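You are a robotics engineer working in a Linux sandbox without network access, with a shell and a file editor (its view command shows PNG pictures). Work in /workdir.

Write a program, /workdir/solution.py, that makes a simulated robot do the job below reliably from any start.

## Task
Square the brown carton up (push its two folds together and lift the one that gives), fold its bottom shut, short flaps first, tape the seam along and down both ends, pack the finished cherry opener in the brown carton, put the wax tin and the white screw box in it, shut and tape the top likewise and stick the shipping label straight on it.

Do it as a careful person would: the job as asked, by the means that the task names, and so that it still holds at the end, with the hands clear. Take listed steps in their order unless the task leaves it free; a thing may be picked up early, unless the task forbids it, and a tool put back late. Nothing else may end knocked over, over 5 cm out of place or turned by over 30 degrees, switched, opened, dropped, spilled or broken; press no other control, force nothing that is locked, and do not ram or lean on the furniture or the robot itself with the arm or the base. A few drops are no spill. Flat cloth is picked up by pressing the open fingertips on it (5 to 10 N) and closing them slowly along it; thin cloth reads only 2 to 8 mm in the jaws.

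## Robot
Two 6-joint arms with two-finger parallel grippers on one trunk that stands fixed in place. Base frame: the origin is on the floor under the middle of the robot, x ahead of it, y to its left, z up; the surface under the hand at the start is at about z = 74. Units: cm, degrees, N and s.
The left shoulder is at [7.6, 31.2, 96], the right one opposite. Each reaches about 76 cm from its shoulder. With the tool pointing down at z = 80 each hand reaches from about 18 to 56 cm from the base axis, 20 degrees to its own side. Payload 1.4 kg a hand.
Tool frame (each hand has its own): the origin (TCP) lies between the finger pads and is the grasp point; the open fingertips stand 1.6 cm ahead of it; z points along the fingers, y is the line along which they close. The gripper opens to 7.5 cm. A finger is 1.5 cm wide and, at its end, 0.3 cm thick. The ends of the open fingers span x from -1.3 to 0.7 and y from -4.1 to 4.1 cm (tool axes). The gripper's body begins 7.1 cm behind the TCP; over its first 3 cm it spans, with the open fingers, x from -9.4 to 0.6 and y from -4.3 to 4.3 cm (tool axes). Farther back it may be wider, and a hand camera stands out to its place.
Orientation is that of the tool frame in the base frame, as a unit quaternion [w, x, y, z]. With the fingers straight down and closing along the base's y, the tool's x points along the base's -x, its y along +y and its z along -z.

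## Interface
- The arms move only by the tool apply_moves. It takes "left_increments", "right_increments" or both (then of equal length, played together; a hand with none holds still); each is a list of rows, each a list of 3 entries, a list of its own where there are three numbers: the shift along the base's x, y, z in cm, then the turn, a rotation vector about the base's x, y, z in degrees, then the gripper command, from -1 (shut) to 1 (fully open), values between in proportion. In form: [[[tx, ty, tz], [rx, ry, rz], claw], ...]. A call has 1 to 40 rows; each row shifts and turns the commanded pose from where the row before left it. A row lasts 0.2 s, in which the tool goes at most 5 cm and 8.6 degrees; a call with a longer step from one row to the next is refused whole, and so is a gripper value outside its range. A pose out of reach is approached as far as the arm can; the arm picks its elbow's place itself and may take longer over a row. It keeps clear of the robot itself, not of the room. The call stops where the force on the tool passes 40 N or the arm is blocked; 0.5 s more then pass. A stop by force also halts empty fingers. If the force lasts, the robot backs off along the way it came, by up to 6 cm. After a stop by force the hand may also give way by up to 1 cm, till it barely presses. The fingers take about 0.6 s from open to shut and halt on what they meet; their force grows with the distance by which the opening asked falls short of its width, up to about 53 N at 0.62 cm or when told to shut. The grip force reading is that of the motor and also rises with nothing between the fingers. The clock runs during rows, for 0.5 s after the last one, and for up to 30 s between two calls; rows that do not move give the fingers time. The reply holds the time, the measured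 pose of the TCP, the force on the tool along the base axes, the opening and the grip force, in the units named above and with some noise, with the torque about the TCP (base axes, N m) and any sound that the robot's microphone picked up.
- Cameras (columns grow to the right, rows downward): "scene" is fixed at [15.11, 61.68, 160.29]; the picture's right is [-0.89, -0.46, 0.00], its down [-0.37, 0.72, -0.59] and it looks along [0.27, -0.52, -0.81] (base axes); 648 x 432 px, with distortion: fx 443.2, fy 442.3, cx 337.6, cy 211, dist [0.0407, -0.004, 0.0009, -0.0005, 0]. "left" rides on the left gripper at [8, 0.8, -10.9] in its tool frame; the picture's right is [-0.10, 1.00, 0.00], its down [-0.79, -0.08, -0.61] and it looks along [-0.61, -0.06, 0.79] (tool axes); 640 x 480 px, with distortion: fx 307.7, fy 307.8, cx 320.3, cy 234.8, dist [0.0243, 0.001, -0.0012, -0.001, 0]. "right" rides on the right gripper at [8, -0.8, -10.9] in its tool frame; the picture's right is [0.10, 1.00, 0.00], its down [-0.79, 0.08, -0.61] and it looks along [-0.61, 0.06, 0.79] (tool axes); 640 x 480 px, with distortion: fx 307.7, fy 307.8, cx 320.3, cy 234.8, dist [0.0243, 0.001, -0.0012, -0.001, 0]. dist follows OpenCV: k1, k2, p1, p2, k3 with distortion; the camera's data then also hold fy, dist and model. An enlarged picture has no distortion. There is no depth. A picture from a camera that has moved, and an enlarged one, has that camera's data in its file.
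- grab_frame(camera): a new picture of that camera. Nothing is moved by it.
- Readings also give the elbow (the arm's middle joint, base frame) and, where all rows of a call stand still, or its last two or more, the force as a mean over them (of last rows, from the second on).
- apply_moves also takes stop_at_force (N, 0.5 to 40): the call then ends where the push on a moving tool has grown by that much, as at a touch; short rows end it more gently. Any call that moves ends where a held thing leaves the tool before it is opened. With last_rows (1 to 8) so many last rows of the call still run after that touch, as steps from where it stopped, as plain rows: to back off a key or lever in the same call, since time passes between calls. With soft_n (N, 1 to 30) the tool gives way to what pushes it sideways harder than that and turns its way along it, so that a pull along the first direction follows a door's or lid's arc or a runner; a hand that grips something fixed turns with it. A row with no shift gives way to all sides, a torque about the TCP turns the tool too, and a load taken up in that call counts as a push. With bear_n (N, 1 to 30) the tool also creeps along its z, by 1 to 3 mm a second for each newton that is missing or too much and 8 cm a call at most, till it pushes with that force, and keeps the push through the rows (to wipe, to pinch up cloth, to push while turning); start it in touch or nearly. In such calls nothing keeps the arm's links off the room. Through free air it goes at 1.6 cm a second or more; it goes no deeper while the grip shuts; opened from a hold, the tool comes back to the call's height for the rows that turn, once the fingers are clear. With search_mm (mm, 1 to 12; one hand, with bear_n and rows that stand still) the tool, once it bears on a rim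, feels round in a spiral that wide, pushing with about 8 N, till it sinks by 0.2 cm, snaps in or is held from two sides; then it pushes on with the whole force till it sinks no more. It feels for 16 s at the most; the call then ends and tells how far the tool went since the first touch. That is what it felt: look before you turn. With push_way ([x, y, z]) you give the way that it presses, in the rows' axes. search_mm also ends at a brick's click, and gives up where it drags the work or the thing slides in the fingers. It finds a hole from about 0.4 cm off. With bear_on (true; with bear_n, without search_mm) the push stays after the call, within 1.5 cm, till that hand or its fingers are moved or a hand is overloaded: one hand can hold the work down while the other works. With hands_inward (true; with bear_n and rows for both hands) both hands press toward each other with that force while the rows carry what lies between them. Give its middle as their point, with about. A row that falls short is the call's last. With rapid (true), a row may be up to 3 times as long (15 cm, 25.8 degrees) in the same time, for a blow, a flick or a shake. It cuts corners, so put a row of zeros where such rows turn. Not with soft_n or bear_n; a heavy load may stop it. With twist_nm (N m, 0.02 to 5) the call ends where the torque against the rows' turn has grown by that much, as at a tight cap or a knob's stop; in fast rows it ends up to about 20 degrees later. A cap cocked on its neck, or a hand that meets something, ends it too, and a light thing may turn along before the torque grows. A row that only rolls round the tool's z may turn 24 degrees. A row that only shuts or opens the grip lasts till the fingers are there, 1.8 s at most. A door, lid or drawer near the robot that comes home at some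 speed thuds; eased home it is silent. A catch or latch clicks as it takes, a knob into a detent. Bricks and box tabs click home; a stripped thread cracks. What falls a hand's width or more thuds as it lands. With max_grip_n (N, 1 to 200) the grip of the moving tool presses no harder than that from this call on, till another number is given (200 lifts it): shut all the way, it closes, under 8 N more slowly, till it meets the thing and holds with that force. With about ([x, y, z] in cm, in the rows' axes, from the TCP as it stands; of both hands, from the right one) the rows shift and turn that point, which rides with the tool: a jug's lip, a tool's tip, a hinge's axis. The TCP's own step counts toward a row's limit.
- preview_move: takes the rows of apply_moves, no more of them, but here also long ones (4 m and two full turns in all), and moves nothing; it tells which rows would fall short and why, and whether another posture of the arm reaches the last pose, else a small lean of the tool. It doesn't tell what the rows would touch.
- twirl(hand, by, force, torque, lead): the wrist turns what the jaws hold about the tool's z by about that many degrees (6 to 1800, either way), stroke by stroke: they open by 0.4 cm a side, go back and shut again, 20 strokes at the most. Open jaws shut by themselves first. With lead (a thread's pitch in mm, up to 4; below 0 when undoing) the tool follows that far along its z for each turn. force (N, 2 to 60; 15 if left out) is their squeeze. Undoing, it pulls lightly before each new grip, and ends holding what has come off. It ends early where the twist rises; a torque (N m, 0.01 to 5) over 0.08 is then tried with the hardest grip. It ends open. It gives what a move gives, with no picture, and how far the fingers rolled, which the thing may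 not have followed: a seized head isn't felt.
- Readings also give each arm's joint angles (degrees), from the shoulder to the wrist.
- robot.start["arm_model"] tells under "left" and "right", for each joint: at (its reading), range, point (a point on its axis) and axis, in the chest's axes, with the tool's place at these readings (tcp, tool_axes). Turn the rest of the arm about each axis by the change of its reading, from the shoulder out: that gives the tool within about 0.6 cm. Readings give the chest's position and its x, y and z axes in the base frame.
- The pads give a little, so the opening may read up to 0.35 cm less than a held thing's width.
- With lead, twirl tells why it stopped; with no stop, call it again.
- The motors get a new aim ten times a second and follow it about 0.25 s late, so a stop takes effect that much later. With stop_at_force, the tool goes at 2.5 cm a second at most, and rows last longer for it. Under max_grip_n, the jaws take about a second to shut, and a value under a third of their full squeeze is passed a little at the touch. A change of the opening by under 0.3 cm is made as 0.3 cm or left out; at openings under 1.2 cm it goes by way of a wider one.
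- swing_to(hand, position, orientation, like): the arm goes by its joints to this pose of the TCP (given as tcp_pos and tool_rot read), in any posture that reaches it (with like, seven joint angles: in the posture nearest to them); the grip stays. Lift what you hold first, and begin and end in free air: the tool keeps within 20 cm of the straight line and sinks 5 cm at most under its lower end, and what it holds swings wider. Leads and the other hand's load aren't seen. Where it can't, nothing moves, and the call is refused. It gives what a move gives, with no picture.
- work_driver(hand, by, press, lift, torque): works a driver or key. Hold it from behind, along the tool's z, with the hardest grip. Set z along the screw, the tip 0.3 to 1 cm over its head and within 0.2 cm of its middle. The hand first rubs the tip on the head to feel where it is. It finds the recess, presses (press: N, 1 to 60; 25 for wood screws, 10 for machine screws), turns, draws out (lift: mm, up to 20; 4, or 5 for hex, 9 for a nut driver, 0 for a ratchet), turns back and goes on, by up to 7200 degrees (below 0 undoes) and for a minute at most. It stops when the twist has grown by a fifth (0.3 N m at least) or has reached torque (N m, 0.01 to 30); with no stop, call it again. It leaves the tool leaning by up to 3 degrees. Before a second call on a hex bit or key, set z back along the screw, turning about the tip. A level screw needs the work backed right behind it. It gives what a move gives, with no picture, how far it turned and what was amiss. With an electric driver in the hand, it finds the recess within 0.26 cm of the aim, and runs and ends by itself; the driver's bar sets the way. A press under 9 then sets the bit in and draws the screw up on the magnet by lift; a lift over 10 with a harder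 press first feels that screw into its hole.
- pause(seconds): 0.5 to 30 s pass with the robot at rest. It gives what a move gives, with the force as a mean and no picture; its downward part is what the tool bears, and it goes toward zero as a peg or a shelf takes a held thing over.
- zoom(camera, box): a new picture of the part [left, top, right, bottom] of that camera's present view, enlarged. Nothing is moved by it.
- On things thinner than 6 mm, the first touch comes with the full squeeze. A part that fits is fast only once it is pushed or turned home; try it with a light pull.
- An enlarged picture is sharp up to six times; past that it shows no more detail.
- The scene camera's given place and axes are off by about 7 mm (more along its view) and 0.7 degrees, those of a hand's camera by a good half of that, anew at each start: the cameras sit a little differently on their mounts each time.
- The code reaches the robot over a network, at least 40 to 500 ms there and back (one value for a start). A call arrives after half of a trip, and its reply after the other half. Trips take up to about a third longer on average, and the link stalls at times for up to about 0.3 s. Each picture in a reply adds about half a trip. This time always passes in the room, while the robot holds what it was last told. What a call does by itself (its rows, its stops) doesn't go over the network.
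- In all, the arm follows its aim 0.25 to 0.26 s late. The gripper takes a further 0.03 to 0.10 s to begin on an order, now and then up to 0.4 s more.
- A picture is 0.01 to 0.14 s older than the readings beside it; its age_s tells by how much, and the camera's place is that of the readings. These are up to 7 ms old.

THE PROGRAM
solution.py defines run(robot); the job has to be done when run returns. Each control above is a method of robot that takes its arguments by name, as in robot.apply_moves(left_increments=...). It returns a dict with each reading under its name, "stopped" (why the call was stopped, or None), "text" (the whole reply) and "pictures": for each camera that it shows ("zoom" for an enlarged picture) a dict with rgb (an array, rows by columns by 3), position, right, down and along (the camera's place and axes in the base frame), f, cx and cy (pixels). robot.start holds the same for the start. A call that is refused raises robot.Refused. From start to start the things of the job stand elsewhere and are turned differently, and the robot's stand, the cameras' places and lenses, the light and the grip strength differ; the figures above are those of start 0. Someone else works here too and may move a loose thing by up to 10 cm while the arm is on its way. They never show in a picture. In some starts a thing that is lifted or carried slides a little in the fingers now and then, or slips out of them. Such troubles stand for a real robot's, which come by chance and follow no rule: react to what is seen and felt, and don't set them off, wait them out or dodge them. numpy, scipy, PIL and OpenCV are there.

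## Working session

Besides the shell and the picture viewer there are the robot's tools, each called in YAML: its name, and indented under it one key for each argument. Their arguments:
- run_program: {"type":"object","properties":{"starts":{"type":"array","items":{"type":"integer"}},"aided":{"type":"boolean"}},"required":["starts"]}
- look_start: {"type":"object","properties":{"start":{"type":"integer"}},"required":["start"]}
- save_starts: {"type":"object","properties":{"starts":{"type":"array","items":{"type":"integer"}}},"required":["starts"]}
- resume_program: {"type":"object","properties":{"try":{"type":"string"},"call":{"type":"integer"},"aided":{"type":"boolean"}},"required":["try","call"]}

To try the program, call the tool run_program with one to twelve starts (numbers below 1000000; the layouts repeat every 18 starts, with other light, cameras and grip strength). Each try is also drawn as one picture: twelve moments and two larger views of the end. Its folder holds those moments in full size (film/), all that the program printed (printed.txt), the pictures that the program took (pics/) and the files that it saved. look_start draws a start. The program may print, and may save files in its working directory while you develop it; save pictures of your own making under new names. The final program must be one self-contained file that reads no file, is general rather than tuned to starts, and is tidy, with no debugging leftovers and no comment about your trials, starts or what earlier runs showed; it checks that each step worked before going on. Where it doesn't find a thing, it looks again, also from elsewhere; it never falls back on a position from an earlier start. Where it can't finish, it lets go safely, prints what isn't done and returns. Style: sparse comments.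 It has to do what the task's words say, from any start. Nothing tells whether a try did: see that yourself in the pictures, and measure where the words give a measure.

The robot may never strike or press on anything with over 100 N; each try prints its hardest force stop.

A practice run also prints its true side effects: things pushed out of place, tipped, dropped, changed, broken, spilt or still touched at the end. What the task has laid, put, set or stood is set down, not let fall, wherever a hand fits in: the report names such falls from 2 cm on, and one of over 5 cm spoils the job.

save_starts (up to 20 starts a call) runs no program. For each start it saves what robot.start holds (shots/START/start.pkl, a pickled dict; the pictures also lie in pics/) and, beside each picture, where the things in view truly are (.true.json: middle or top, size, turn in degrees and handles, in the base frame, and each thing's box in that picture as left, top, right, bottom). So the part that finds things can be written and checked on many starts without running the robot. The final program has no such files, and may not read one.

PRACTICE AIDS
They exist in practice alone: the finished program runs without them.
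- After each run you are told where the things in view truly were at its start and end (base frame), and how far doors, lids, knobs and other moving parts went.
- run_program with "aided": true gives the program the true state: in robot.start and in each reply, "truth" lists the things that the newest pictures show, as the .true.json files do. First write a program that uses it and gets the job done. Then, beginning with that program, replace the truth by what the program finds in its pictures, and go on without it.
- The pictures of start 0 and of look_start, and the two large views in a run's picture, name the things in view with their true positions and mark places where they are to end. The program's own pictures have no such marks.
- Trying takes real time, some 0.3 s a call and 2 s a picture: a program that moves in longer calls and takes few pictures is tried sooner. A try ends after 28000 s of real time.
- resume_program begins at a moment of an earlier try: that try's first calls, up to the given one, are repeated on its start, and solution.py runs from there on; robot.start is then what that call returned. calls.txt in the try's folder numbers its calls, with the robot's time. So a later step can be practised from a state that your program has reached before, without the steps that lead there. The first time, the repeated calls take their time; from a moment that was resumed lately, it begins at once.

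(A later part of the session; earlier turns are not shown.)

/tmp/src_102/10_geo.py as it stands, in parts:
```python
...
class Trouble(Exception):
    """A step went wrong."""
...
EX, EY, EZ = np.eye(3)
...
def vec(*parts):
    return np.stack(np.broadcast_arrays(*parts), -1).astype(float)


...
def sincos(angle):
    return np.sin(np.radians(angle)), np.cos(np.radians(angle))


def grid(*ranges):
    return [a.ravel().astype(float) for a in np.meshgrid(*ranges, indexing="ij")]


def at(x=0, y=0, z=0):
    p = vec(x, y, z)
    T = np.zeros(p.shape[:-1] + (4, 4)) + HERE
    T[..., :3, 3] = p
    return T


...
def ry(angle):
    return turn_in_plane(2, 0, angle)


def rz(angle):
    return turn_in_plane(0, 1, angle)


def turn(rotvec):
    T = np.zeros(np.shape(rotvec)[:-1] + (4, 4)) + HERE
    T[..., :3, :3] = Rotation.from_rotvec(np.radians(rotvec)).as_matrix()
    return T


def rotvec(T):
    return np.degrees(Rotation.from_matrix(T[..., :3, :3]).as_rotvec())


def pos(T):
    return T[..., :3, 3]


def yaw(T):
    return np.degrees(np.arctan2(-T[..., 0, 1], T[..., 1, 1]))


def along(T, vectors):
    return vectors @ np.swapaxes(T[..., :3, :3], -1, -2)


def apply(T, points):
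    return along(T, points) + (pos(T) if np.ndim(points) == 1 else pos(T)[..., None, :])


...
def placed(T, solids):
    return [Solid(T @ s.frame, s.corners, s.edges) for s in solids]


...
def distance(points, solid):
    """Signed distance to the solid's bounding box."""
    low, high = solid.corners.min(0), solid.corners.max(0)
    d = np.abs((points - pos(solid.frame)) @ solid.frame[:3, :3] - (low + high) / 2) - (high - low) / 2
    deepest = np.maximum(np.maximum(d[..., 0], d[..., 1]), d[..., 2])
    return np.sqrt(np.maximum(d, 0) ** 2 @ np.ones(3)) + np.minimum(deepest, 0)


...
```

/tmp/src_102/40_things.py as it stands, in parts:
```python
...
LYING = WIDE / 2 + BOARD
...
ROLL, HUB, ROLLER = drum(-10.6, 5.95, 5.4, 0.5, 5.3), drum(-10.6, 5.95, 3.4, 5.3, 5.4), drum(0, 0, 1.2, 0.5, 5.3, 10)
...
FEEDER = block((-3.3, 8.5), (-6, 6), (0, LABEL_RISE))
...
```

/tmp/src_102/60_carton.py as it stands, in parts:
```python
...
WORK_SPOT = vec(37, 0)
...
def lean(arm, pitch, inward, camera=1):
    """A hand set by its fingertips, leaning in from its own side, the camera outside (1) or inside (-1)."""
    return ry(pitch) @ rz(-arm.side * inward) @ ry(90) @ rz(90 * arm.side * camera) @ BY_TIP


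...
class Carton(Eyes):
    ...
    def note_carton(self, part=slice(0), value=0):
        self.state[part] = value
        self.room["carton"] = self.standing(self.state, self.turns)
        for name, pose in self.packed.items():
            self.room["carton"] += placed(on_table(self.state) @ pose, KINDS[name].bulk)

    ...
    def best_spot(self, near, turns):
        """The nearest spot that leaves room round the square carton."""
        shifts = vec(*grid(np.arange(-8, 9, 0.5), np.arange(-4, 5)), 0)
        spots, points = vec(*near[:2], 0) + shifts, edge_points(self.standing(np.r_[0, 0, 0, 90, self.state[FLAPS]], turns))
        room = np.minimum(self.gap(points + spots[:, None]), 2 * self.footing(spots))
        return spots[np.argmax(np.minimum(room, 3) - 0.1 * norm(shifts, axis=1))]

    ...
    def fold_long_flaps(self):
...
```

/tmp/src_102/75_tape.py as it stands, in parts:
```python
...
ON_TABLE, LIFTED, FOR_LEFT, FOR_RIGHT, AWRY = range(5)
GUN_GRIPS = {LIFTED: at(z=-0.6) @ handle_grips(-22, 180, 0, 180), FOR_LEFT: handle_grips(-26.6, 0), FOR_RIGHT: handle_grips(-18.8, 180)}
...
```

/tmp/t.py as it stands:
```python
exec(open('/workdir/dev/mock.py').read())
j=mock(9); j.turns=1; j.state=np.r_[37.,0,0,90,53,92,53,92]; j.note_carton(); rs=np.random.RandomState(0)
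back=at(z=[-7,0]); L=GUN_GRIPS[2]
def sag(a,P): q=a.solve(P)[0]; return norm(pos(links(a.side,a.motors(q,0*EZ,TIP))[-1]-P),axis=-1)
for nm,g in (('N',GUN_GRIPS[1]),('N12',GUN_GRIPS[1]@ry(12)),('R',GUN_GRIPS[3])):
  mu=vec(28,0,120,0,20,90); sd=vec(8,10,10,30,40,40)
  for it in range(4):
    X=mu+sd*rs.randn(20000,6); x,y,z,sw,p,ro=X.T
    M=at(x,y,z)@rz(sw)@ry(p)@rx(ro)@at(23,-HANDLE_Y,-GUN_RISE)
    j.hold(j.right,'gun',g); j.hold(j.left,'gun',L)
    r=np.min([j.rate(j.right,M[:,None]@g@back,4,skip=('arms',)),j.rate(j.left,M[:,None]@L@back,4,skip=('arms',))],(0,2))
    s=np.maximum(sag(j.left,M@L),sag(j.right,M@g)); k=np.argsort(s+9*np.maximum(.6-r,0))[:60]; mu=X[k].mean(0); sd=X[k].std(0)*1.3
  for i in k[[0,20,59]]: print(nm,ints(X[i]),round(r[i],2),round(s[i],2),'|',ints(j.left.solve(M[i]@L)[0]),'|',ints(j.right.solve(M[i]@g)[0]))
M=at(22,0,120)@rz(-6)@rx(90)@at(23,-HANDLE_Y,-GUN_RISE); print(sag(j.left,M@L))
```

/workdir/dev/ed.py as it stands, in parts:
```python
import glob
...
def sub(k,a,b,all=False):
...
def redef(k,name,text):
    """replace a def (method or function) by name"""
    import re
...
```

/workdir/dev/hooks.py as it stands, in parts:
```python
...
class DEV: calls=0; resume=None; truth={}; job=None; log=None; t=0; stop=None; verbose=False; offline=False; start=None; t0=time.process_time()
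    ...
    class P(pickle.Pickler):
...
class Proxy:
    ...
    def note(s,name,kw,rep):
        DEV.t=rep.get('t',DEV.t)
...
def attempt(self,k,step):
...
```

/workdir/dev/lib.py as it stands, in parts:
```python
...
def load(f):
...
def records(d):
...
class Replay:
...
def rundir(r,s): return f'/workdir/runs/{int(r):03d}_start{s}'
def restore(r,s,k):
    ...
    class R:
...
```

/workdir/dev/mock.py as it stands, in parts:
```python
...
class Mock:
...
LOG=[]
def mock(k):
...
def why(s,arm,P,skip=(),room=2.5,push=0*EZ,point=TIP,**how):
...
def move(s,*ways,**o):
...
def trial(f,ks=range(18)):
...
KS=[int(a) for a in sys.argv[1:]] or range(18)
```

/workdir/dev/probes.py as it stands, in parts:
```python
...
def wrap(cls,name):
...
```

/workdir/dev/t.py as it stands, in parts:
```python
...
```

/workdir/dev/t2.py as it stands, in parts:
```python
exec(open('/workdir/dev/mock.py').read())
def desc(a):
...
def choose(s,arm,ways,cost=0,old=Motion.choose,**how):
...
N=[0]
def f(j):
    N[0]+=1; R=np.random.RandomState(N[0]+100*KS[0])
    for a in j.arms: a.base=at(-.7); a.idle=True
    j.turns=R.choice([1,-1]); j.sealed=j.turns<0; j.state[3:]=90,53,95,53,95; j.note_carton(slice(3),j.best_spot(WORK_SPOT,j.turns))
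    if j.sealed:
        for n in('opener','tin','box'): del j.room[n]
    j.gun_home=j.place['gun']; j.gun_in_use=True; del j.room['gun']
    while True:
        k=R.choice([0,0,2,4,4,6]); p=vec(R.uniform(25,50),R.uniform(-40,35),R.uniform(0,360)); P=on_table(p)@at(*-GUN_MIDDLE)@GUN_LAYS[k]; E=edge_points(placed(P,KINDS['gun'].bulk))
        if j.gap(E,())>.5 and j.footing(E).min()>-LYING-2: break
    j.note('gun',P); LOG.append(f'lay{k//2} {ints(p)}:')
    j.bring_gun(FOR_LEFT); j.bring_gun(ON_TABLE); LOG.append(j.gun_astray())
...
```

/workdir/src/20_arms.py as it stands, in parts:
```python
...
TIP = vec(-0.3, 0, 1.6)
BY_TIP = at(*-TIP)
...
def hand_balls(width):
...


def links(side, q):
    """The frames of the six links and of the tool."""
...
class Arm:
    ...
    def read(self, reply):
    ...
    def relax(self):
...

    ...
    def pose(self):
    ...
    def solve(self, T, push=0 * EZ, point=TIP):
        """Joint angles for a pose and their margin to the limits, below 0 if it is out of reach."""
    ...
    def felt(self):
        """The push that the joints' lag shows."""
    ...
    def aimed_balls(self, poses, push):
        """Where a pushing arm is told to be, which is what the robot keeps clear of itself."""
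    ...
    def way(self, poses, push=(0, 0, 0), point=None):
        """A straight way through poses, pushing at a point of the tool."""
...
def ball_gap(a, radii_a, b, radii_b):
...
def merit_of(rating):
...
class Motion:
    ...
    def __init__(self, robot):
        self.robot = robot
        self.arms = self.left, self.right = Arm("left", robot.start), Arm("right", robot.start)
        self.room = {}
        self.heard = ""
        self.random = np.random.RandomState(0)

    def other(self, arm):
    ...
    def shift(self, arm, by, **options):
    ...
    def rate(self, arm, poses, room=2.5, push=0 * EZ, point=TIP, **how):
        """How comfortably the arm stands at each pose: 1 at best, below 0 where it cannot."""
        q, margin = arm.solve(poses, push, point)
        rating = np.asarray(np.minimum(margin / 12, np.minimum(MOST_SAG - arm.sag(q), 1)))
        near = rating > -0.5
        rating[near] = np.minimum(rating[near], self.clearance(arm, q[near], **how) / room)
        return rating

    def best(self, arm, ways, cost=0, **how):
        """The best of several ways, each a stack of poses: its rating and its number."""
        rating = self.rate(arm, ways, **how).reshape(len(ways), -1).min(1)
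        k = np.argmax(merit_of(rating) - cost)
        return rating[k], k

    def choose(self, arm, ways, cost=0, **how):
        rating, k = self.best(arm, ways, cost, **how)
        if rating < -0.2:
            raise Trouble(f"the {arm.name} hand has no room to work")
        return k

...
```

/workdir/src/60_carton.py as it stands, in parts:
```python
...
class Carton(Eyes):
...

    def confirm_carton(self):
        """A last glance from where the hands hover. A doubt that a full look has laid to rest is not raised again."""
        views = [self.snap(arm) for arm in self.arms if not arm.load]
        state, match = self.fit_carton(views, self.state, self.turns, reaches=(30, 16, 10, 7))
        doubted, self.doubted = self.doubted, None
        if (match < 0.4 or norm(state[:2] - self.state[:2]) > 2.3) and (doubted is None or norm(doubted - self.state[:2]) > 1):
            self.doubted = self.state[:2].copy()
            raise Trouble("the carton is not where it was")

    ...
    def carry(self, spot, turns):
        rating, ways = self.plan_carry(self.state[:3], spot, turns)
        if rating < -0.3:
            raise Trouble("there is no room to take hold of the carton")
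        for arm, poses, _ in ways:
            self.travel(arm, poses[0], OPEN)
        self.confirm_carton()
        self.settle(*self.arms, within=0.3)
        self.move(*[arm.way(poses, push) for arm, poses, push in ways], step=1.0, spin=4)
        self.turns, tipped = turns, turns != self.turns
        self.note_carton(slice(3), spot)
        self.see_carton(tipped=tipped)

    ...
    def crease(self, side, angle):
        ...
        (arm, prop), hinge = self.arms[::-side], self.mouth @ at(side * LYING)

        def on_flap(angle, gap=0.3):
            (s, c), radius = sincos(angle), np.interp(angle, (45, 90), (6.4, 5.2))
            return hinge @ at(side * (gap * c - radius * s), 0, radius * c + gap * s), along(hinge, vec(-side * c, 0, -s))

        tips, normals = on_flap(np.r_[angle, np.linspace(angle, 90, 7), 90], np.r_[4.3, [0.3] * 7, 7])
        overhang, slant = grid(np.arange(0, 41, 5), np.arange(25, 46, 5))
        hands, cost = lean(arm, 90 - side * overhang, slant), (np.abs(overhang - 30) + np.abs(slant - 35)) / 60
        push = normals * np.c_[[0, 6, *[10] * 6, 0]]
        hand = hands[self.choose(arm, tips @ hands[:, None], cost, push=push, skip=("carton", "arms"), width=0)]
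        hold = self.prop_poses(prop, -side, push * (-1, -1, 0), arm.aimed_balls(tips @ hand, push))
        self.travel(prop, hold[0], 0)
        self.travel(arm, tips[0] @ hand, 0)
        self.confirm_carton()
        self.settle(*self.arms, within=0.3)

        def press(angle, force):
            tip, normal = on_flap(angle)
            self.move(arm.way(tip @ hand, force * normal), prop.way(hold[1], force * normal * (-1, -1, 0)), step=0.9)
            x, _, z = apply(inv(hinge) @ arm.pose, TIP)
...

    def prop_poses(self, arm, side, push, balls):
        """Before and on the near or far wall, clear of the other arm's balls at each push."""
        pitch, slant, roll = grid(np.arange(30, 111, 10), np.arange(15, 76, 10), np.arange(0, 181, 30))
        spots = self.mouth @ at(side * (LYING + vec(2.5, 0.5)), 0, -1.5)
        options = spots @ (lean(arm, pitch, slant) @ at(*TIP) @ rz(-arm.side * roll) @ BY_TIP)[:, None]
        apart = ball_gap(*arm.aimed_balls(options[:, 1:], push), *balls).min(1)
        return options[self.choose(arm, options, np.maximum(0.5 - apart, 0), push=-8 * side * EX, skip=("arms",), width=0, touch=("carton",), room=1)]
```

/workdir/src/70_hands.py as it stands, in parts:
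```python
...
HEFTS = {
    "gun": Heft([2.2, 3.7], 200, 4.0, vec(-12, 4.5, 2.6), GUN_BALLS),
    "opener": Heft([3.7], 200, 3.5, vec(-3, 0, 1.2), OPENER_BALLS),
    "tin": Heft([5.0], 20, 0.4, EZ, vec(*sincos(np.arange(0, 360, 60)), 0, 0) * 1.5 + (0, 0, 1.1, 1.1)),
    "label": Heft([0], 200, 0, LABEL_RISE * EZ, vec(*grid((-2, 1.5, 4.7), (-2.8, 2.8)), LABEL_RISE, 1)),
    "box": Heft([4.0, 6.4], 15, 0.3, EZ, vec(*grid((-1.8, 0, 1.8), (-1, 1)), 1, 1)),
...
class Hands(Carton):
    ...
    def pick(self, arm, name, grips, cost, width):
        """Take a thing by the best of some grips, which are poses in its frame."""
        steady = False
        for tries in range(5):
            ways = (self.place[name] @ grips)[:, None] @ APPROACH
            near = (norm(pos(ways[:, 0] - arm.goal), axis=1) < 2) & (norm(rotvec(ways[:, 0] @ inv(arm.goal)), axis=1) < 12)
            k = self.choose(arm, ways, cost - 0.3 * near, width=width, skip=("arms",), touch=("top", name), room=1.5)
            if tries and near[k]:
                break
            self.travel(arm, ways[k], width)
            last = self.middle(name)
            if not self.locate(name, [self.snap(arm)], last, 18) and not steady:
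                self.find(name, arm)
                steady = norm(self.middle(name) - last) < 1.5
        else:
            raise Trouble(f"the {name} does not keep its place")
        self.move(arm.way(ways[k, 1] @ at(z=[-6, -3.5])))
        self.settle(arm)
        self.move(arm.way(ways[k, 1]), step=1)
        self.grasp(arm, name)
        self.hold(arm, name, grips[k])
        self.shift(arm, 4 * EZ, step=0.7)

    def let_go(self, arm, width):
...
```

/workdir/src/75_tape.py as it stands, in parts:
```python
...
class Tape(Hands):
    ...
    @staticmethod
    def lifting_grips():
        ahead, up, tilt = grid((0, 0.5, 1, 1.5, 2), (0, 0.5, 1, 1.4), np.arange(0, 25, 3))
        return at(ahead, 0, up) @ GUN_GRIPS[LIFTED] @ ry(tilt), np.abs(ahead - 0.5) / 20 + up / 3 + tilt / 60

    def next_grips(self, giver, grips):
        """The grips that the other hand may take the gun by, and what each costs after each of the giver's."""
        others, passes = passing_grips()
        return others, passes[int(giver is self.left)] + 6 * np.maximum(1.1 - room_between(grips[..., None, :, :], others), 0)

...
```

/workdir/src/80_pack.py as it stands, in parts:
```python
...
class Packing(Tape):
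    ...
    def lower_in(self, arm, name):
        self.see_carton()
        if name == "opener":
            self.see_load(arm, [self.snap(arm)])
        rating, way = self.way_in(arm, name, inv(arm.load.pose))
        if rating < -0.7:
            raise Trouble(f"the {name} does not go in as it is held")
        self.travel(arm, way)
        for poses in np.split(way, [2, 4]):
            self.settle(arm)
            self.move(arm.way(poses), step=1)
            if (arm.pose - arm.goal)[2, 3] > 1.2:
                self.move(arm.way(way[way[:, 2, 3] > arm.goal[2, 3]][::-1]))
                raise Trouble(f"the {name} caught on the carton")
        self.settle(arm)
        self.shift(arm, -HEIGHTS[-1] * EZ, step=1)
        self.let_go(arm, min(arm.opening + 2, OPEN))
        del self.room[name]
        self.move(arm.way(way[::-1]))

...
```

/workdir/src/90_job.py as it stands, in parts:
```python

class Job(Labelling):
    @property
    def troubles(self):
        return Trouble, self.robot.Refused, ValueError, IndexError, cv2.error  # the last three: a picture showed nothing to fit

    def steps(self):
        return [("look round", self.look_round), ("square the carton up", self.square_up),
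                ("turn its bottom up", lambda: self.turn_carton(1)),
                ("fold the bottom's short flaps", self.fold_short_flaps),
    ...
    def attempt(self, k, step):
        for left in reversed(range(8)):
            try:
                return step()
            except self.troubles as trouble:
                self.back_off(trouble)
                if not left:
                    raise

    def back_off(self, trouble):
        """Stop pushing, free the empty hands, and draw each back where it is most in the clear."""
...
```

```bash
cd /workdir && cat dev/fm.py | head -20; dev/py - <<'E'
exec(open('/workdir/dev/lib.py').read())
for s,cs in ((188,(181,182,183,286,287,288,340,341,391,392,393)),(181,(186,187,291,296,301,302,303))):
  for c,n,rep in records(rundir(102,s)):
    if c in cs and n!='grab_frame':
        F=vec(*rep['right_force']); T=vec(*rep['right_torque'])*100; p=vec(*rep['right_tcp_pos']); R=Rotation.from_quat(np.roll(rep['right_tool_rot'],-1)).as_matrix()
        print(s,c,p,'z',R[:,2],'F',F,'T',T,'line',p+np.cross(F,T)/(F@F),rep['right_opening'])
E
dev/py dev/fm.py 102 188 178 297 396
```

```text
"""fm.py run start items...: film frames (f3), or pictures by call number (197)"""
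exec(open('/workdir/dev/lib.py').read())
d=rundir(*sys.argv[1:3]); F=sorted(glob.glob(d+'/film/*')); P={c:p['file'] for c,n,r in records(d)[1:] for p in r['pictures'].values()}
fs=[F[int(a[1:])] if a[0]=='f' else P[min(P,key=lambda c:abs(c-int(a)))] for a in sys.argv[3:]]
mont([cv2.imread(f)[...,::-1] for f in fs],min(len(fs),2 if len(fs)==4 else 3),int(os.environ.get('W',480 if len(fs)<3 else 400)))
188 181 [ 23.6 -40.7  78. ] z [-0.3 -0.1 -1. ] F [-2.   0.2  1.8] T [ 12. -54.   8.] line [ 37.2 -35.6  92.5] 2.18
188 182 [ 23.7 -40.8  79.5] z [-0.3 -0.1 -1. ] F [ -5.7  -2.9 -20.1] T [-10. -87.  13.] line [ 19.7 -40.2  80.6] 2.18
188 183 [ 17.4   1.6 122.2] z [-0.3  1.   0. ] F [ 0.9  0.4 -2.4] T [-6. 39. -3.] line [ 31.1   4.2 127.7] 2.18
188 286 [ 26.5 -41.8  80.5] z [-0.4 -0.1 -0.9] F [1.  1.1 1.8] T [ -3. -75.  18.] line [ 54.9 -46.1  67.3] 2.18
188 287 [ 28.2 -42.4  78.3] z [-0.3 -0.1 -1. ] F [-5.8  1.  18.7] T [  58. -317.   22.] line [ 43.7 -39.2  83. ] 2.18
188 288 [ 28.2 -42.4  78.2] z [-0.3 -0.1 -1. ] F [-5.5  1.3 21.8] T [  67. -368.   29.] line [ 44.1 -39.2  82.1] 2.18
188 340 [ 27.9 -42.2  78.6] z [-0.3 -0.1 -0.9] F [-4.7  0.  19.6] T [  55. -331.   18.] line [ 43.9 -39.4  82.4] 2.24
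188 341 [ 27.9 -42.2  78.4] z [-0.3 -0.1 -0.9] F [-6.2 -0.3 24.4] T [  82. -384.   16.] line [ 42.6 -38.9  82.2] 2.24
188 391 [ 27.8 -42.1  78.3] z [-0.3 -0.1 -0.9] F [-4.   0.6 12.4] T [  36. -221.   15.] line [ 44.  -39.2  83.4] 2.18
188 392 [ 27.9 -42.1  78.3] z [-0.3 -0.1 -0.9] F [-4.8 -0.1 15.9] T [  61. -259.    8.] line [ 42.8 -38.5  82.8] 2.18
188 393 [ 27.8 -41.9  78.3] z [-0.3 -0.1 -0.9] F [ 0.2 -0.4 -0.6] T [ 2. -3.  2.] line [ 23.1 -44.8  78.7] 4.67
181 186 [ 23.9 -40.6  77.8] z [-0.3 -0.  -1. ] F [0.8 1.2 6.7] T [12.  4. -3.] line [ 23.2 -38.9  77.6] 2.19
181 187 [ 24.4 -40.8  80.3] z [-0.3 -0.  -1. ] F [-0.6 -0.8 -5.2] T [-14.  25.  -2.] line [ 29.1 -38.2  79.3] 2.19
181 291 [ 28.8 -41.7  82.3] z [-0.2 -0.1 -1. ] F [-8.8  1.3 19. ] T [  96. -401.   57.] line [ 46.3 -36.4  90.1] 2.43
181 296 [ 28.2 -41.6  82.6] z [-0.2 -0.1 -1. ] F [-8.9  0.8 18.8] T [ 102. -408.   53.] line [ 46.  -36.   90.8] 2.34
181 301 [ 25.2 -41.6  80.3] z [-0.3 -0.1 -0.9] F [-1.5  0.2  0.5] T [-22.  31.   1.] line [ 19.2 -45.3  63.7] 2.19
181 302 [ 26.6 -41.9  78.1] z [-0.3 -0.1 -0.9] F [-5.  -1.3 16.7] T [ 120. -219.    8.] line [ 38.5 -35.2  82.2] 2.19
181 303 [ 26.7 -41.9  78. ] z [-0.3 -0.1 -0.9] F [-7.3 -1.7 20.6] T [ 149. -289.   20.] line [ 39.  -35.2  82.9] 2.19
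```

View /workdir/dev/m.png

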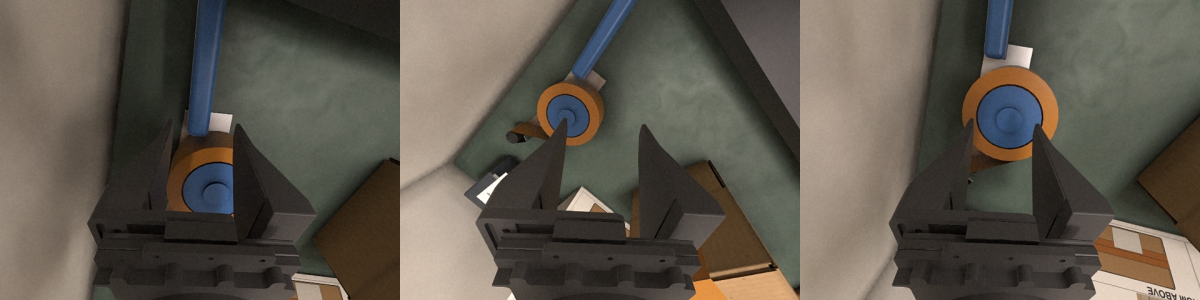

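```bash
cd /workdir && cat > /tmp/g.py <<'E'
exec(open('/workdir/dev/lib.py').read())
pr=say; say=lambda *a: None
def desc(g):
    h=hand_balls(4.8); P=apply(g,h[:,:3]); r=norm(P[:,:2]-(-10.6,5.95),axis=1)-5.4; z=P[:,2]-5.3
    d=np.hypot(np.maximum(r,0),np.maximum(z,0))+np.minimum(np.maximum(r,z),0)-h[:,3]
    return f'x{g[0,3]:.1f} z{g[2,3]:.1f} t{np.degrees(np.arccos(-g[2,2])):.0f} gap {d.min():.2f}'
@wrap(Job,'grip_for')
def _(go,s,k):
    g=go()
    if k==LIFTED: pr(DEV.calls,'for',desc(g))
    return g
@wrap(Job,'pick')
def _(go,s,a,n,*r): go(); pr(DEV.calls,'pick',desc(inv(a.load.pose)))
@wrap(Job,'let_go')
def _(go,s,a,w): pr(DEV.calls,'put',pos(a.goal@a.load.pose)-pos(s.gun_home),yaw(a.goal@a.load.pose),'felt',a.felt(),pos(a.pose-a.goal),rotvec(a.pose@inv(a.goal))); go()
for r,s in ((102,188),(102,181),(102,190),(102,197)):
    pr('---',s); j=restore(r,s,5)
    try: j.attempt(5,j.tape_seam)
    except (SystemExit,Trouble): pass
E
SRC=/tmp/src_102 dev/py /tmp/g.py; cat dev/mock.py | head -70
```

```text
--- 188
182 pick x-21.0 z3.7 t18 gap 0.29
269 for x-20.5 z2.3 t24 gap -1.74
287 put [2. -1. -0.2] 10.21 felt [-10.2 -4.1 -18.3] [2.5 -0.7 2.2] [-1. -6.9 -0.1]
312 pick x-21.0 z2.8 t6 gap 0.67
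322 for x-20.5 z2.3 t24 gap -1.74
340 put [2. -1. -0.2] 10.21 felt [-10.3 -3.2 -17.3] [2.2 -0.6 2.5] [-0.9 -5.4 0.3]
364 pick x-20.5 z2.8 t0 gap 0.60
375 for x-20.5 z2.3 t24 gap -1.74
391 put [2. -1. -0.2] 10.21 felt [-6.6 -2.4 -13.3] [2. -0.5 2.1] [-0.8 -4.8 0.2]
422 pick x-20.5 z2.3 t0 gap 0.53
432 for x-20.5 z2.3 t24 gap -1.74
447 put [2. -1. -0.2] 10.21 felt [-5.9 -2.2 -12.9] [1.3 -0.4 2.2] [-0.7 -3.1 0.2]
--- 181
187 pick x-20.5 z3.7 t18 gap -0.18
278 for x-20.0 z2.3 t24 gap -1.74
302 put [0.2 3.1 -0.2] 21.45 felt [-5.5 -4.5 -14.3] [1.4 -0.4 2.2] [0.4 -2.9 0.3]
--- 190
176 pick x-21.0 z3.7 t15 gap 0.45
203 pick x-20.5 z3.7 t21 gap -0.34
293 for x-21.5 z2.3 t15 gap -0.73
297 for x-21.5 z2.3 t15 gap -0.73
301 for x-21.5 z2.3 t15 gap -0.73
305 for x-21.5 z2.3 t15 gap -0.73
319 put [0. 1. -0.2] 11.75 felt [-1.3 -1.2 -5.9] [0.1 -0. 1.2] [-0.1 -0. -0.1]
--- 197
184 pick x-20.5 z2.3 t0 gap 0.53
272 for x-21.5 z2.3 t0 gap 0.83
285 put [0. 1. -0.2] 9.26 felt [0. -0.4 -2.8] [0. -0.1 0.3] [-0. -0.2 -0.2]
exec(open('/workdir/dev/lib.py').read())
DEV.offline=True; say=lambda *a: None
class Mock:
    def __init__(s):
        s.P={n:links(k,vec(5+5*k,-25,95,55,0,0))[-1] for n,k in(('left',1),('right',-1))}; s.w={'left':7.5,'right':7.5}; s.rows=s.thick=0; s.job=None; s.start=s.rep(); s.worst=(9,)
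    def rep(s):
        r=dict(stopped=None,text='',pictures={})
        for n,P in s.P.items():
            q=Rotation.from_matrix(P[:3,:3]).as_quat(); r[n+'_tool_rot']=[q[3],*q[:3]]; r[n+'_tcp_pos']=pos(P); r[n+'_opening']=s.w[n]
            r['pictures'][n]=dict(f=307,cx=4,cy=3,rgb=np.zeros((6,8,3),np.uint8),position=apply(P,vec(8,0,-10.9)),right=along(P,EY),along=along(P,vec(-.61,0,.79)))
        return r
    def apply_moves(s,**k):
        for a in s.job.arms:
            s.P[a.name]=a.goal; s.w[a.name]=max(a.width,HEFTS[a.load.name].widths[0] if a.load else s.thick)
        s.rows+=max(len(v) for n,v in k.items() if 'incr' in n)+3; return dict(s.rep(),sent=[a.goal for a in s.job.arms],heard='rip')
    def pause(s,**k): return s.rep()
def world(k):
    T=layout(k); W={}
    def F(n): return on_table((*T[n]['centre'][:2],T[n]['yaw']))
    g=F('blue tape gun')
    W['table']=g@rz(-10)@at(11.1,36.85); W['gun']=g@at(14.1,-5.1)
    W['leaflet']=F('leaflet')@rz(90)@at(-9.65) if 'leaflet' in T else g@rz(-10)@at(23,36)
    W['opener']=F('finished cherry opener')@rz(180); W['tin']=F('wax tin'); W['label']=F('shipping label')@rz(90); W['box']=F('white screw box')
    c=T['brown carton']; return W,vec(*apply(on_table((*c['centre'][:2],c['yaw']+90)),-8.2*EY)[:2],c['yaw']+90)
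LOG=[]
def mock(k):
    r=Mock(); j=r.job=DEV.job=Job(r); W,c=world(k)
    for n,P in W.items(): j.note(n,P)
    j.room['top']=[TABLE_TOP]; j.room['feeder']=placed(W['label'],[FEEDER]); j.state=np.r_[c,FLAT,0,0,0,0]; j.note_carton(); j.home=W['gun']
    return j
Job.snap=lambda s,a: None
Job.fit_carton=lambda s,v,state,turns,*a,**k: (state.copy(),1)
Job.locate=lambda s,*a,**k: True
Job.see_load=lambda s,*a: None
Job.see_label=lambda s: True
Mock.Refused=KeyError
def _grasp(s,arm,name,old=Job.grasp):
    s.robot.thick=HEFTS[name].widths[0]; old(s,arm,name); s.robot.thick=0
Job.grasp=_grasp
def shown(v,c,p): return np.zeros(p.shape[:-1])+(np.arange(len(p))<2)[:,None],np.ones(p.shape[:-1])
@wrap(Job,'hand_over')
def _(go,s,g,*a):
    go(); t=s.other(g); r=s.rate(t,t.goal[None],skip=('arms',))[0]
    if r<WARN or os.environ.get('HO'): LOG.append(f'ho{r:.1f} {ints(t.q)}')
@wrap(Job,'carry')
def _(go,s,spot,turns):
    r,ways=s.plan_carry(s.state[:3],spot,turns)
    if r<WARN: LOG.append(f'carry{r:.1f}'+''.join(why(s,a,P,push=F,skip=('carton','arms'),width=OPEN) for a,P,F in ways))
    go()
def choose(s,arm,ways,cost=0,**how):
    r,k=s.best(arm,ways,cost,**how); name=sys._getframe(1).f_code.co_name
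    if r<WARN: LOG.append(f'{name}:{arm.name[0]}{r:.1f}'+why(s,arm,ways[k],**how))
    return k
def why(s,arm,P,skip=(),room=2.5,push=0*EZ,point=TIP,**how):
    P=P.reshape(-1,4,4); q,m=arm.solve(P,push,point); c={n:s.clearance(arm,q,skip=[x for x in list(s.room)+['arms'] if x!=n],**how)/room for n in ['self']+list(s.room)+['arms'] if n not in skip}; c['joint']=m/12
    n=min(c,key=lambda n:c[n].min()); i=c[n].argmin(); return f'({n}@{i}'+(f' q{np.minimum(q[i]-JOINT_LOW,JOINT_HIGH-q[i]).argmin()+1}' if n=='joint' else '')+')'
Motion.choose=choose; WARN=.5
_move=Motion.move
def move(s,*ways,**o):
    name=sys._getframe(1).f_code.co_name
    for a,P,F,p in ways:
        how=dict(skip=['carton','arms']+SKIP+(list(HEFTS) if name in('pick','grip','put') else []),touch=list(s.room),room=1.5,push=F,point=p); r=s.rate(a,P,**how).min()
        if r<WARN-.4: LOG.append(f'{name}>{a.name[0]}{r:.1f}'+why(s,a,P,**how))
    _move(s,*ways,**o)
Motion.move=move; SKIP=[]
def trial(f,ks=range(18)):
    for k in ks:
        j=mock(k); LOG.clear(); t=time.time()
        try: f(j)
        except Trouble as e: LOG.append(f'!! {e} '+'<'.join(x.name for x in traceback.extract_tb(e.__traceback__)[:1:-1]))
```

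```bash
cd /workdir && grep -n "see k\|==" runs/102_start181/printed.txt | cut -c1-100 | sed -n '20,48p'; cat > /tmp/g.py <<'E'
exec(open('/workdir/dev/lib.py').read())
src=open('/workdir/dev/mock.py').read(); exec(src[src.index('def why'):src.index('Motion.choose=')])
pr=say; say=lambda *a: None
@wrap(Job,'choose')
def _(go,s,arm,ways,cost=0,**how):
    r,k=s.best(arm,ways,cost,**how); pr(DEV.calls,arm.name,r,why(s,arm,ways[k],**how),(cost+0*ways[:,0,0,0])[k],s.state[:3],s.best(arm,ways,**how)[0],s.best_spot(WORK_SPOT,s.turns),pos(s.place['leaflet']),yaw(s.place['leaflet']),list(s.room)); return go()
j=restore(102,181,11)
try: j.fold_long_flaps()
except (SystemExit,Trouble): pass
E
SRC=/tmp/src_102 dev/py /tmp/g.py
```

```text
25:#203 see k1 [35.3 1.9 -0.4] 90 54 97 53 97 d [0.1 -0.1 -0.2] m0.81/1
30:#244 see k1 [35.4 1.8 0. ] 90 90 90 94 90 d [0.1 -0.1 0.4] m0.94/1
39:#315 see k1 [35.5 2. -0.3] 90 90 90 91 90 d [0.1 0.2 -0.4] m0.94/1
41:== 6 turn the carton upright #315 t705 cpu31
42:#319 see k1 [35.4 1.9 -0.4] 90 -1 0 0 0 d [-0. -0. -0.1] m0.94/1
43:#328 see k1 [34.9 0.1 0.1] 90 0 1 0 0 d [0.4 0.1 0.1] m0.95/1
44:#338 see k0 [29.4 -0.8 0.4] 90 0 1 1 0 d [0.4 0.2 0.4] m0.93/1
45:#347 see k0 [29.5 2.4 0.7] 89 0 1 1 0 d [0.5 0.4 0.7] m0.91/1
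46:#358 see k-1 [34.5 3.4 -0.1] 89 0 1 1 0 d [0.5 0.4 -0.1] m0.93/1
47:== 7 pack the opener #358 t822 cpu39
48:#362 see k-1 [34.6 3.3 -0.5] 89 1 1 2 0 d [0.1 -0.1 -0.3] m0.94/1
49:#371 see k-1 [34.6 0.3 -0.8] 89 1 1 2 0 d [0.1 0.3 -0.8] m0.93/1
54:#393 see k-1 [34.7 0.3 -0.8] 89 1 1 2 1 d [0. -0. 0.] m0.93/1
62:#440 see k-1 [34.8 0.2 -0.7] 90 1 1 2 0 d [0.1 -0.1 0.1] m0.99/1
65:== 8 put the tin in #453 t978 cpu46
71:#480 see k-1 [34.9 0.1 -1.1] 89 0 1 2 0 d [0.1 -0.1 -0.4] m0.86/1
73:== 9 put the screw box in #493 t1051 cpu50
78:#508 see k-1 [34.9 0.2 -1. ] 89 0 1 2 0 d [-0. 0.1 0. ] m0.99/1
80:== 10 fold the top's short flaps #523 t1108 cpu52
81:#527 see k-1 [34.8 0.3 -0.7] 89 -1 1 2 -1 d [-0.1 0.1 0.3] m0.93/1
82:#539 see k-1 [34.7 0.1 -0.9] 90 -1 98 2 93 d [-0.1 -0.2 -0.2] m0.87/1
83:== 11 fold the top's long flaps #539 t1141 cpu53
84:#543 see k-1 [34.7 0.1 -0.9] 90 -2 98 2 93 d [0. 0. 0.] m0.90/1
86:#568 see k-1 [35.1 0.3 -0.5] 89 54 98 2 93 d [0.4 0.2 0.4] m0.85/1
88:#575 see k-1 [35.2 0.4 -0.4] 90 54 98 2 93 d [0.1 0. 0.1] m0.84/1
90:#582 see k-1 [35. 0.4 -0.4] 89 54 98 2 93 d [-0.1 0.1 0. ] m0.83/1
92:#589 see k-1 [35.1 0.4 -0.5] 89 54 98 1 93 d [0.1 -0.1 -0. ] m0.84/1
94:#596 see k-1 [35.2 0.3 -0.7] 89 54 98 1 93 d [0.1 -0. -0.3] m0.83/1
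96:#603 see k-1 [35.3 0.4 -0.5] 89 54 98 1 93 d [0.1 0.1 0.2] m0.83/1
543 right 1.0 (leaflet@0) 0.0 [34.7 0.1 -0.9] 1.0 [34.5 0. 0. ] [46.1 7.8 74. ] 1.04 ['top', 'carton', 'table', 'leaflet', 'label', 'feeder', 'gun']
543 left 0.14 (self@0) 1.79 [34.7 0.1 -0.9] 0.74 [34.5 0. 0. ] [46.1 7.8 74. ] 1.04 ['top', 'carton', 'table', 'leaflet', 'label', 'feeder', 'gun']
568 left 1.0 (joint@8 q4) 0.0 [35.1 0.3 -0.5] 1.0 [34.5 0. 0. ] [46.1 7.8 74. ] 1.04 ['top', 'carton', 'table', 'leaflet', 'label', 'feeder', 'gun']
568 right -0.21 (carton@1) 0.0 [35.1 0.3 -0.5] 0.77 [34.5 0. 0. ] [46.1 7.8 74. ] 1.04 ['top', 'carton', 'table', 'leaflet', 'label', 'feeder', 'gun']
```

```bash
cd /workdir && cat > /tmp/g.py <<'E'
exec(open('/workdir/dev/lib.py').read())
src=open('/workdir/dev/mock.py').read(); exec(src[src.index('def why'):src.index('Motion.choose=')])
j=self=restore(102,181,11)
for x in (34.3,35.1,36):
 for side in (1,-1):
  self.state[0]=x; self.note_carton(4,54*(side<0))
  (arm, prop), hinge = self.arms[::-side], self.mouth @ at(side * LYING)
  def on_flap(angle, gap=0.3):
    (s, c), radius = sincos(angle), np.interp(angle, (45, 90), (6.4, 5.2))
    return hinge @ at(side * (gap * c - radius * s), 0, radius * c + gap * s), along(hinge, vec(-side * c, 0, -s))
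  tips, normals = on_flap(np.r_[0, np.linspace(0, 90, 7), 90], np.r_[4.3, [0.3] * 7, 7]); push = normals * np.c_[[0, 6, *[10] * 6, 0]]
  for name,ov,sl,G in (('old',30,35,(np.arange(30,111,10),np.arange(15,76,10),np.arange(0,181,30),[0])),('fine',30,35,(np.arange(20,121,5),np.arange(5,81,5),np.arange(-30,211,15),[0])),('y',30,35,(np.arange(30,111,5),np.arange(15,76,5),np.arange(0,181,15),[0,1])),('sl25',30,25,(np.arange(30,111,5),np.arange(15,76,5),np.arange(0,181,15),[0])),('sl45',30,45,(np.arange(30,111,5),np.arange(15,76,5),np.arange(0,181,15),[0])),('ov20',20,35,(np.arange(30,111,5),np.arange(15,76,5),np.arange(0,181,15),[0]))):
    hand=lean(arm,90-side*ov,sl); balls=arm.aimed_balls(tips@hand,push); t=time.time()
    pitch,slant,roll,y=grid(*G)
    spots = self.mouth @ at(-side * (LYING + vec(2.5, 0.5)), prop.side*y[:,None], -1.5)
    options = spots @ (lean(prop, pitch, slant) @ at(*TIP) @ rz(-prop.side * roll) @ BY_TIP)[:, None]
    apart = ball_gap(*prop.aimed_balls(options[:, 1:], push*(-1,-1,0)), *balls).min(1)
    how=dict(push=8*side*EX,skip=('arms',),width=0,touch=('carton',),room=1)
    r,k=self.best(prop,options,np.maximum(.5-apart,0),**how)
    print(x,side,name,f'r{r:.2f} apart{apart[k]:.2f}',why(self,prop,options[k],**how),pitch[k],slant[k],roll[k],y[k],'own',self.rate(arm,tips@hand,push=push,skip=('carton','arms'),width=0).min().round(2),f'{time.time()-t:.1f}s')
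E
dev/py /tmp/g.py
```

```text
34.3 1 old r0.43 apart-2.20 (self@0) 60.0 25.0 0.0 0.0 own 1.0 0.2s
34.3 1 fine r0.33 apart-1.69 (self@0) 60.0 15.0 -15.0 0.0 own 1.0 2.8s
34.3 1 y r0.44 apart-1.59 (self@0) 60.0 25.0 0.0 1.0 own 1.0 1.6s
34.3 1 sl25 r0.43 apart-2.30 (self@0) 60.0 25.0 0.0 0.0 own 1.0 0.7s
34.3 1 sl45 r0.23 apart-0.49 (self@0) 60.0 30.0 0.0 0.0 own 1.0 0.6s
34.3 1 ov20 r0.68 apart-0.90 (self@0) 60.0 15.0 0.0 0.0 own 1.0 0.6s
34.3 -1 old r0.16 apart0.58 (carton@1) 90.0 35.0 120.0 0.0 own 1.0 0.2s
34.3 -1 fine r0.26 apart0.57 (carton@1) 90.0 35.0 105.0 0.0 own 1.0 2.0s
34.3 -1 y r0.46 apart0.57 (carton@1) 90.0 30.0 105.0 1.0 own 1.0 1.5s
34.3 -1 sl25 r0.26 apart-1.26 (carton@1) 90.0 35.0 105.0 0.0 own 0.35 0.6s
34.3 -1 sl45 r0.61 apart0.96 (leaflet@0) 90.0 25.0 105.0 0.0 own 1.0 0.7s
34.3 -1 ov20 r0.52 apart0.92 (carton@1) 90.0 35.0 75.0 0.0 own 1.0 0.6s
35.1 1 old r0.31 apart-1.35 (self@0) 60.0 35.0 0.0 0.0 own 1.0 0.1s
35.1 1 fine r0.31 apart-1.35 (self@0) 60.0 35.0 0.0 0.0 own 1.0 1.4s
35.1 1 y r0.32 apart-0.55 (self@0) 60.0 35.0 0.0 1.0 own 1.0 1.4s
35.1 1 sl25 r0.64 apart-2.37 (self@0) 60.0 25.0 0.0 0.0 own 1.0 0.6s
35.1 1 sl45 r0.31 apart0.01 (self@0) 60.0 35.0 0.0 0.0 own 1.0 0.6s
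35.1 1 ov20 r0.31 apart-0.33 (self@0) 60.0 35.0 0.0 0.0 own 1.0 0.6s
35.1 -1 old r-0.21 apart0.62 (carton@1) 80.0 35.0 120.0 0.0 own 1.0 0.1s
35.1 -1 fine r0.28 apart-0.54 (carton@1) 85.0 30.0 105.0 0.0 own 1.0 1.7s
35.1 -1 y r0.28 apart0.13 (carton@1) 85.0 30.0 105.0 1.0 own 1.0 1.4s
35.1 -1 sl25 r0.17 apart-1.69 (carton@1) 85.0 30.0 120.0 0.0 own 0.2 0.7s
35.1 -1 sl45 r0.42 apart0.51 (carton@1) 85.0 30.0 90.0 0.0 own 1.0 0.6s
35.1 -1 ov20 r0.38 apart0.60 (carton@1) 85.0 35.0 75.0 0.0 own 1.0 0.7s
36 1 old r0.46 apart-1.49 (carton@1) 60.0 35.0 0.0 0.0 own 1.0 0.1s
36 1 fine r0.45 apart-0.76 (carton@1) 55.0 40.0 15.0 0.0 own 1.0 1.7s
36 1 y r0.45 apart-0.14 (carton@1) 55.0 40.0 15.0 1.0 own 1.0 1.5s
36 1 sl25 r-0.01 apart0.85 (self@0) 40.0 60.0 30.0 0.0 own 1.0 0.6s
36 1 sl45 r0.45 apart0.62 (carton@1) 55.0 40.0 15.0 0.0 own 1.0 0.6s
36 1 ov20 r0.45 apart0.06 (carton@1) 55.0 40.0 15.0 0.0 own 1.0 0.6s
36 -1 old r-0.21 apart0.56 (carton@1) 80.0 35.0 120.0 0.0 own 1.0 0.1s
36 -1 fine r-0.21 apart0.56 (carton@1) 80.0 35.0 120.0 0.0 own 1.0 1.5s
36 -1 y r-0.04 apart0.49 (carton@1) 80.0 30.0 120.0 1.0 own 1.0 1.7s
36 -1 sl25 r0.39 apart-2.86 (carton@1) 85.0 20.0 135.0 0.0 own 0.01 0.6s
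36 -1 sl45 r0.39 apart-0.13 (carton@1) 80.0 30.0 75.0 0.0 own 1.0 0.6s
36 -1 ov20 r0.25 apart0.02 (carton@1) 80.0 25.0 105.0 0.0 own 1.0 0.6s
```

```bash
cd /workdir && dev/py - <<'E'
exec(open('/workdir/dev/ed.py').read())
sub(60,'''        hands, cost = lean(arm, 90 - side * overhang, slant), (np.abs(overhang - 30) + np.abs(slant - 35)) / 60
        push = normals * np.c_[[0, 6, *[10] * 6, 0]]
        hand = hands[self.choose(arm, tips @ hands[:, None], cost, push=push, skip=("carton", "arms"), width=0)]
        hold = self.prop_poses(prop, -side, push * (-1, -1, 0), arm.aimed_balls(tips @ hand, push))
''','''        hands, push = lean(arm, 90 - side * overhang, slant), normals * np.c_[[0, 6, *[10] * 6, 0]]
        merits = merit_of(self.rate(arm, tips @ hands[:, None], push=push, skip=("carton", "arms"), width=0).min(1))
        merits, best = merits - np.abs(overhang - 30) / 40 - np.abs(slant - 35) / 60, -np.inf
        for k in np.argsort(-merits)[:16]:
            if merits[k] > best:
                merit, poses = self.prop_poses(prop, -side, push * (-1, -1, 0), arm.aimed_balls(tips @ hands[k], push))
                if merits[k] + min(merit, 0) > best:
                    best, hand, hold = merits[k] + min(merit, 0), hands[k], poses
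''')
redef(60,'prop_poses','''
    def prop_poses(self, arm, side, push, balls):
        """The best poses before and on the near or far wall, clear of the other arm's balls at each push, and their merit."""
        pitch, slant, roll = grid(np.arange(30, 111, 5), np.arange(15, 76, 5), np.arange(0, 181, 15))
        spots = self.mouth @ at(side * (LYING + vec(2.5, 0.5)), 0, -1.5)
        options = spots @ (lean(arm, pitch, slant) @ at(*TIP) @ rz(-arm.side * roll) @ BY_TIP)[:, None]
        merit = merit_of(self.rate(arm, options, 1, -8 * side * EX, skip=("arms",), width=0, touch=("carton",)).min(1))
        fair = merit > merit.max() - 3
        merit = merit[fair] - np.maximum(0.5 - ball_gap(*arm.aimed_balls(options[fair, 1:], push), *balls).min(1), 0)
        return merit.max(), options[fair][merit.argmax()]
''')
sub(20,'''        k = np.argmax(merit_of(rating) - cost)
''','''        k = np.argmax(merit_of(rating) - cost - (rating < -self.daring))
''')
sub(20,'''        if rating < -0.2:
            raise Trouble(f"the {arm.name} hand has no room''','''        if rating < -self.daring:
            raise Trouble(f"the {arm.name} hand has no room''')
sub(20,'''        self.heard = ""
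        self.random''','''        self.heard = ""
        self.daring = 0.2  # how far a plan may cut into the margins of the arms' models
        self.random''')
sub(20,'near = rating > -0.5','near = rating > -0.3 - self.daring')
sub(60,'if rating < -0.3:','if rating < -0.1 - self.daring:')
sub(80,'if rating < -0.7:','if rating < -0.5 - self.daring:')
sub(90,'''        for left in reversed(range(8)):
            try:
                return step()
            except self.troubles as trouble:
                self.back_off(trouble)
                if not left:
                    raise''','''        for failures in range(ATTEMPTS):
            self.daring = 0.2 + 0.05 * failures
            try:
                return step()
            except self.troubles as trouble:
                self.back_off(trouble)
                if failures == ATTEMPTS - 1:
                    raise''')
sub(90,'class Job(Labelling):','# ---------------------------------------------------------------- the job\n\nATTEMPTS = 8\n\n\nclass Job(Labelling):')
redef(75,'lifting_grips','''
    def lifting_grips():
        """Grips from above, leaning as far as the roll lets the fingers, and what each costs."""
        ahead, up, tilt = grid((0, 0.5, 1, 1.5, 2), (0, 0.5, 1, 1.4), np.arange(0, 25, 3))
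        grips, hand = at(ahead, 0, up) @ GUN_GRIPS[LIFTED] @ ry(tilt), hand_balls(4.8)
        clear = (distance(apply(grips, hand[:, :3]), ROLL) - hand[:, 3]).min(1) > 0
        return grips[clear], (np.abs(ahead - 0.5) / 20 + up / 3 + tilt / 60)[clear]
''')
sub(70,'''        self.shift(arm, 4 * EZ, step=0.7)
''','''        x, y = grid((0, -2.5, 2.5), (0, -2.5, 2.5))
        lifts = at(x[:, None], y[:, None], [1.2, 4]) @ arm.goal
        self.move(arm.way(lifts[self.best(arm, lifts, np.hypot(x, y) / 3, skip=("arms",), touch=("top",), room=1.5)[1]]), step=0.7)
''')
E
tail -8 dev/mock.py; cat dev/t2.py; cat > dev/t6.py <<'E'
"""noisy whole-job mock: args = layout+18*seed"""
src=open('/workdir/dev/t.py').read(); exec(src[:src.index('def f(j)')])
R=np.random.RandomState(0); _mock=mock
def mock(k):
    R.seed(k); j=_mock(k%18); j.random.seed(k); G=at(R.uniform(-1.2,.3),R.uniform(-.5,.5))@rz(R.uniform(-1,1))
    for n in list(j.place): j.note(n,G@j.place[n]@at(*R.randn(2)*.3)@rz(R.randn()*.7*(n!='table')))
    j.room['feeder']=placed(j.place['label'],[FEEDER]); j.state[:2]=apply(G,vec(*j.state[:2],0))[:2]; j.note_carton()
    for a in j.arms: a.base=at(*R.randn(3)*.3); a.offset=R.randn(6)*(1,.5,.6,2.8,1,1.7); a.idle=True; a.relax()
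    j.robot.P={a.name:links(a.side,a.q-a.offset)[-1] for a in j.arms}
    return j
def am(s,**k):
    for a in s.job.arms:
        s.P[a.name]=links(a.side,a.solve(a.goal)[0]-a.offset)[-1]; s.w[a.name]=max(a.width,HEFTS[a.load.name].widths[0] if a.load else s.thick)
    s.rows+=max(len(v) for n,v in k.items() if 'incr' in n)+3; return dict(s.rep(),sent=[s.P[a.name] for a in s.job.arms],heard='rip')
Mock.apply_moves=am
def fc(s,v,state,turns,*a,**k):
    x=state.copy()
    if sys._getframe(1).f_code.co_name!='confirm_carton' and norm(x[:4]-getattr(s,'last',0))>.01: x[:3]+=R.randn(3)*(.45,.4,.8)+(.3,0,0); s.last=x[:4].copy()
    return x,1
Job.fit_carton=fc
@wrap(Job,'crease')
def _(go,s,*a): go(); s.state[:3]+=R.randn(3)*(.3,.2,.7)
@wrap(Job,'prop_poses')
def _(go,s,*a): r=go(); s.props=max(getattr(s,'props',-9),r[0]); return r
@wrap(Job,'crease')
def _(go,s,*a):
    s.props=-9; go()
    if s.props<-.7: LOG.append(f'prop{s.props:.1f}')
def sl(s,a,v): a.load=a.load._replace(pose=at(*R.randn(3)*.3)@turn(R.randn(3)*(.4,2,.8))@a.load.pose)
Job.see_load=sl
def f(j):
    for k,(n,step) in enumerate(j.steps()):
        n=len(LOG)
        if k:
            try: step()
            finally:
                if len(LOG)>n: LOG.insert(n,f'[{k}]')
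WARN=0;trial(f,KS)
E
(dev/py dev/t6.py 1 19 10 3 > /tmp/o1 2>&1 & dev/py dev/t6.py 8 26 28 21 > /tmp/o2 2>&1; wait; cat /tmp/o1 /tmp/o2 | cut -c1-400)
```

```text
Motion.move=move; SKIP=[]
def trial(f,ks=range(18)):
    for k in ks:
        j=mock(k); LOG.clear(); t=time.time()
        try: f(j)
        except Trouble as e: LOG.append(f'!! {e} '+'<'.join(x.name for x in traceback.extract_tb(e.__traceback__)[:1:-1]))
        print(k,' '.join(dict.fromkeys(map(str,LOG))),f'| {j.robot.rows*.2:.0f}s cpu{time.time()-t:.0f}',flush=True)
KS=[int(a) for a in sys.argv[1:]] or range(18)
exec(open('/workdir/dev/mock.py').read())
def desc(a):
    g=inv(a.load.pose); return f'{a.name[0]}({g[0,3]:.0f} z{ints(g[:3,2]*9)} x{g[0,0]:.0f})'
@wrap(Job,'meeting')
def _(go,s,*a): r=go(); s.mm=max(getattr(s,'mm',-9),r[0]); return r
@wrap(Job,'hand_over')
def _(go,s,g,*a): s.mm=-9; go(); LOG.append(f'>{s.mm:.2f} {desc(s.other(g))}')
@wrap(Job,'pick')
def _(go,s,a,*r): go(); LOG.append('pick '+desc(a))
def choose(s,arm,ways,cost=0,old=Motion.choose,**how):
    k=old(s,arm,ways,cost,**how)
    if s.best(arm,ways,cost,**how)[0]<-.2: raise Trouble('no room')
    return k
Motion.choose=choose
N=[0]
def f(j):
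    N[0]+=1; R=np.random.RandomState(N[0]+100*KS[0])
    for a in j.arms: a.base=at(-.7); a.idle=True
    j.turns=R.choice([1,-1]); j.sealed=j.turns<0; j.state[3:]=90,53,95,53,95; j.note_carton(slice(3),j.best_spot(WORK_SPOT,j.turns))
    if j.sealed:
        for n in('opener','tin','box'): del j.room[n]
    j.gun_home=j.place['gun']; j.gun_in_use=True; del j.room['gun']
    while True:
        k=R.choice([0,0,2,4,4,6]); p=vec(R.uniform(25,50),R.uniform(-40,35),R.uniform(0,360)); P=on_table(p)@at(*-GUN_MIDDLE)@GUN_LAYS[k]; E=edge_points(placed(P,KINDS['gun'].bulk))
        if j.gap(E,())>.5 and j.footing(E).min()>-LYING-2: break
    j.note('gun',P); LOG.append(f'lay{k//2} {ints(p)}:')
    j.bring_gun(FOR_LEFT); j.bring_gun(ON_TABLE); LOG.append(j.gun_astray())
WARN=0;trial(f,KS)
1 [2] carry-0.0(opener@0)(self@1) [6] carry-0.1(opener@8)(joint@3 q4) | 1180s cpu60
19 [5] pick:r-0.1(gun@1) [6] carry-0.0(self@8)(joint@3 q4) carry-0.0(joint@10 q6)(gun@0) | 1167s cpu55
10  | 1165s cpu49
3  | 1218s cpu57
8 [2] carry-0.1(joint@7 q3)(joint@7 q3) carry-0.0(joint@7 q4)(joint@7 q4) [6] carry-0.2(joint@8 q3)(joint@0 q4) | 1207s cpu51
26 [6] carry-0.1(self@10)(self@7) | 1176s cpu51
28  | 1190s cpu53
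21 [6] carry-0.2(joint@3 q4)(joint@3 q4) | 1212s cpu57
```

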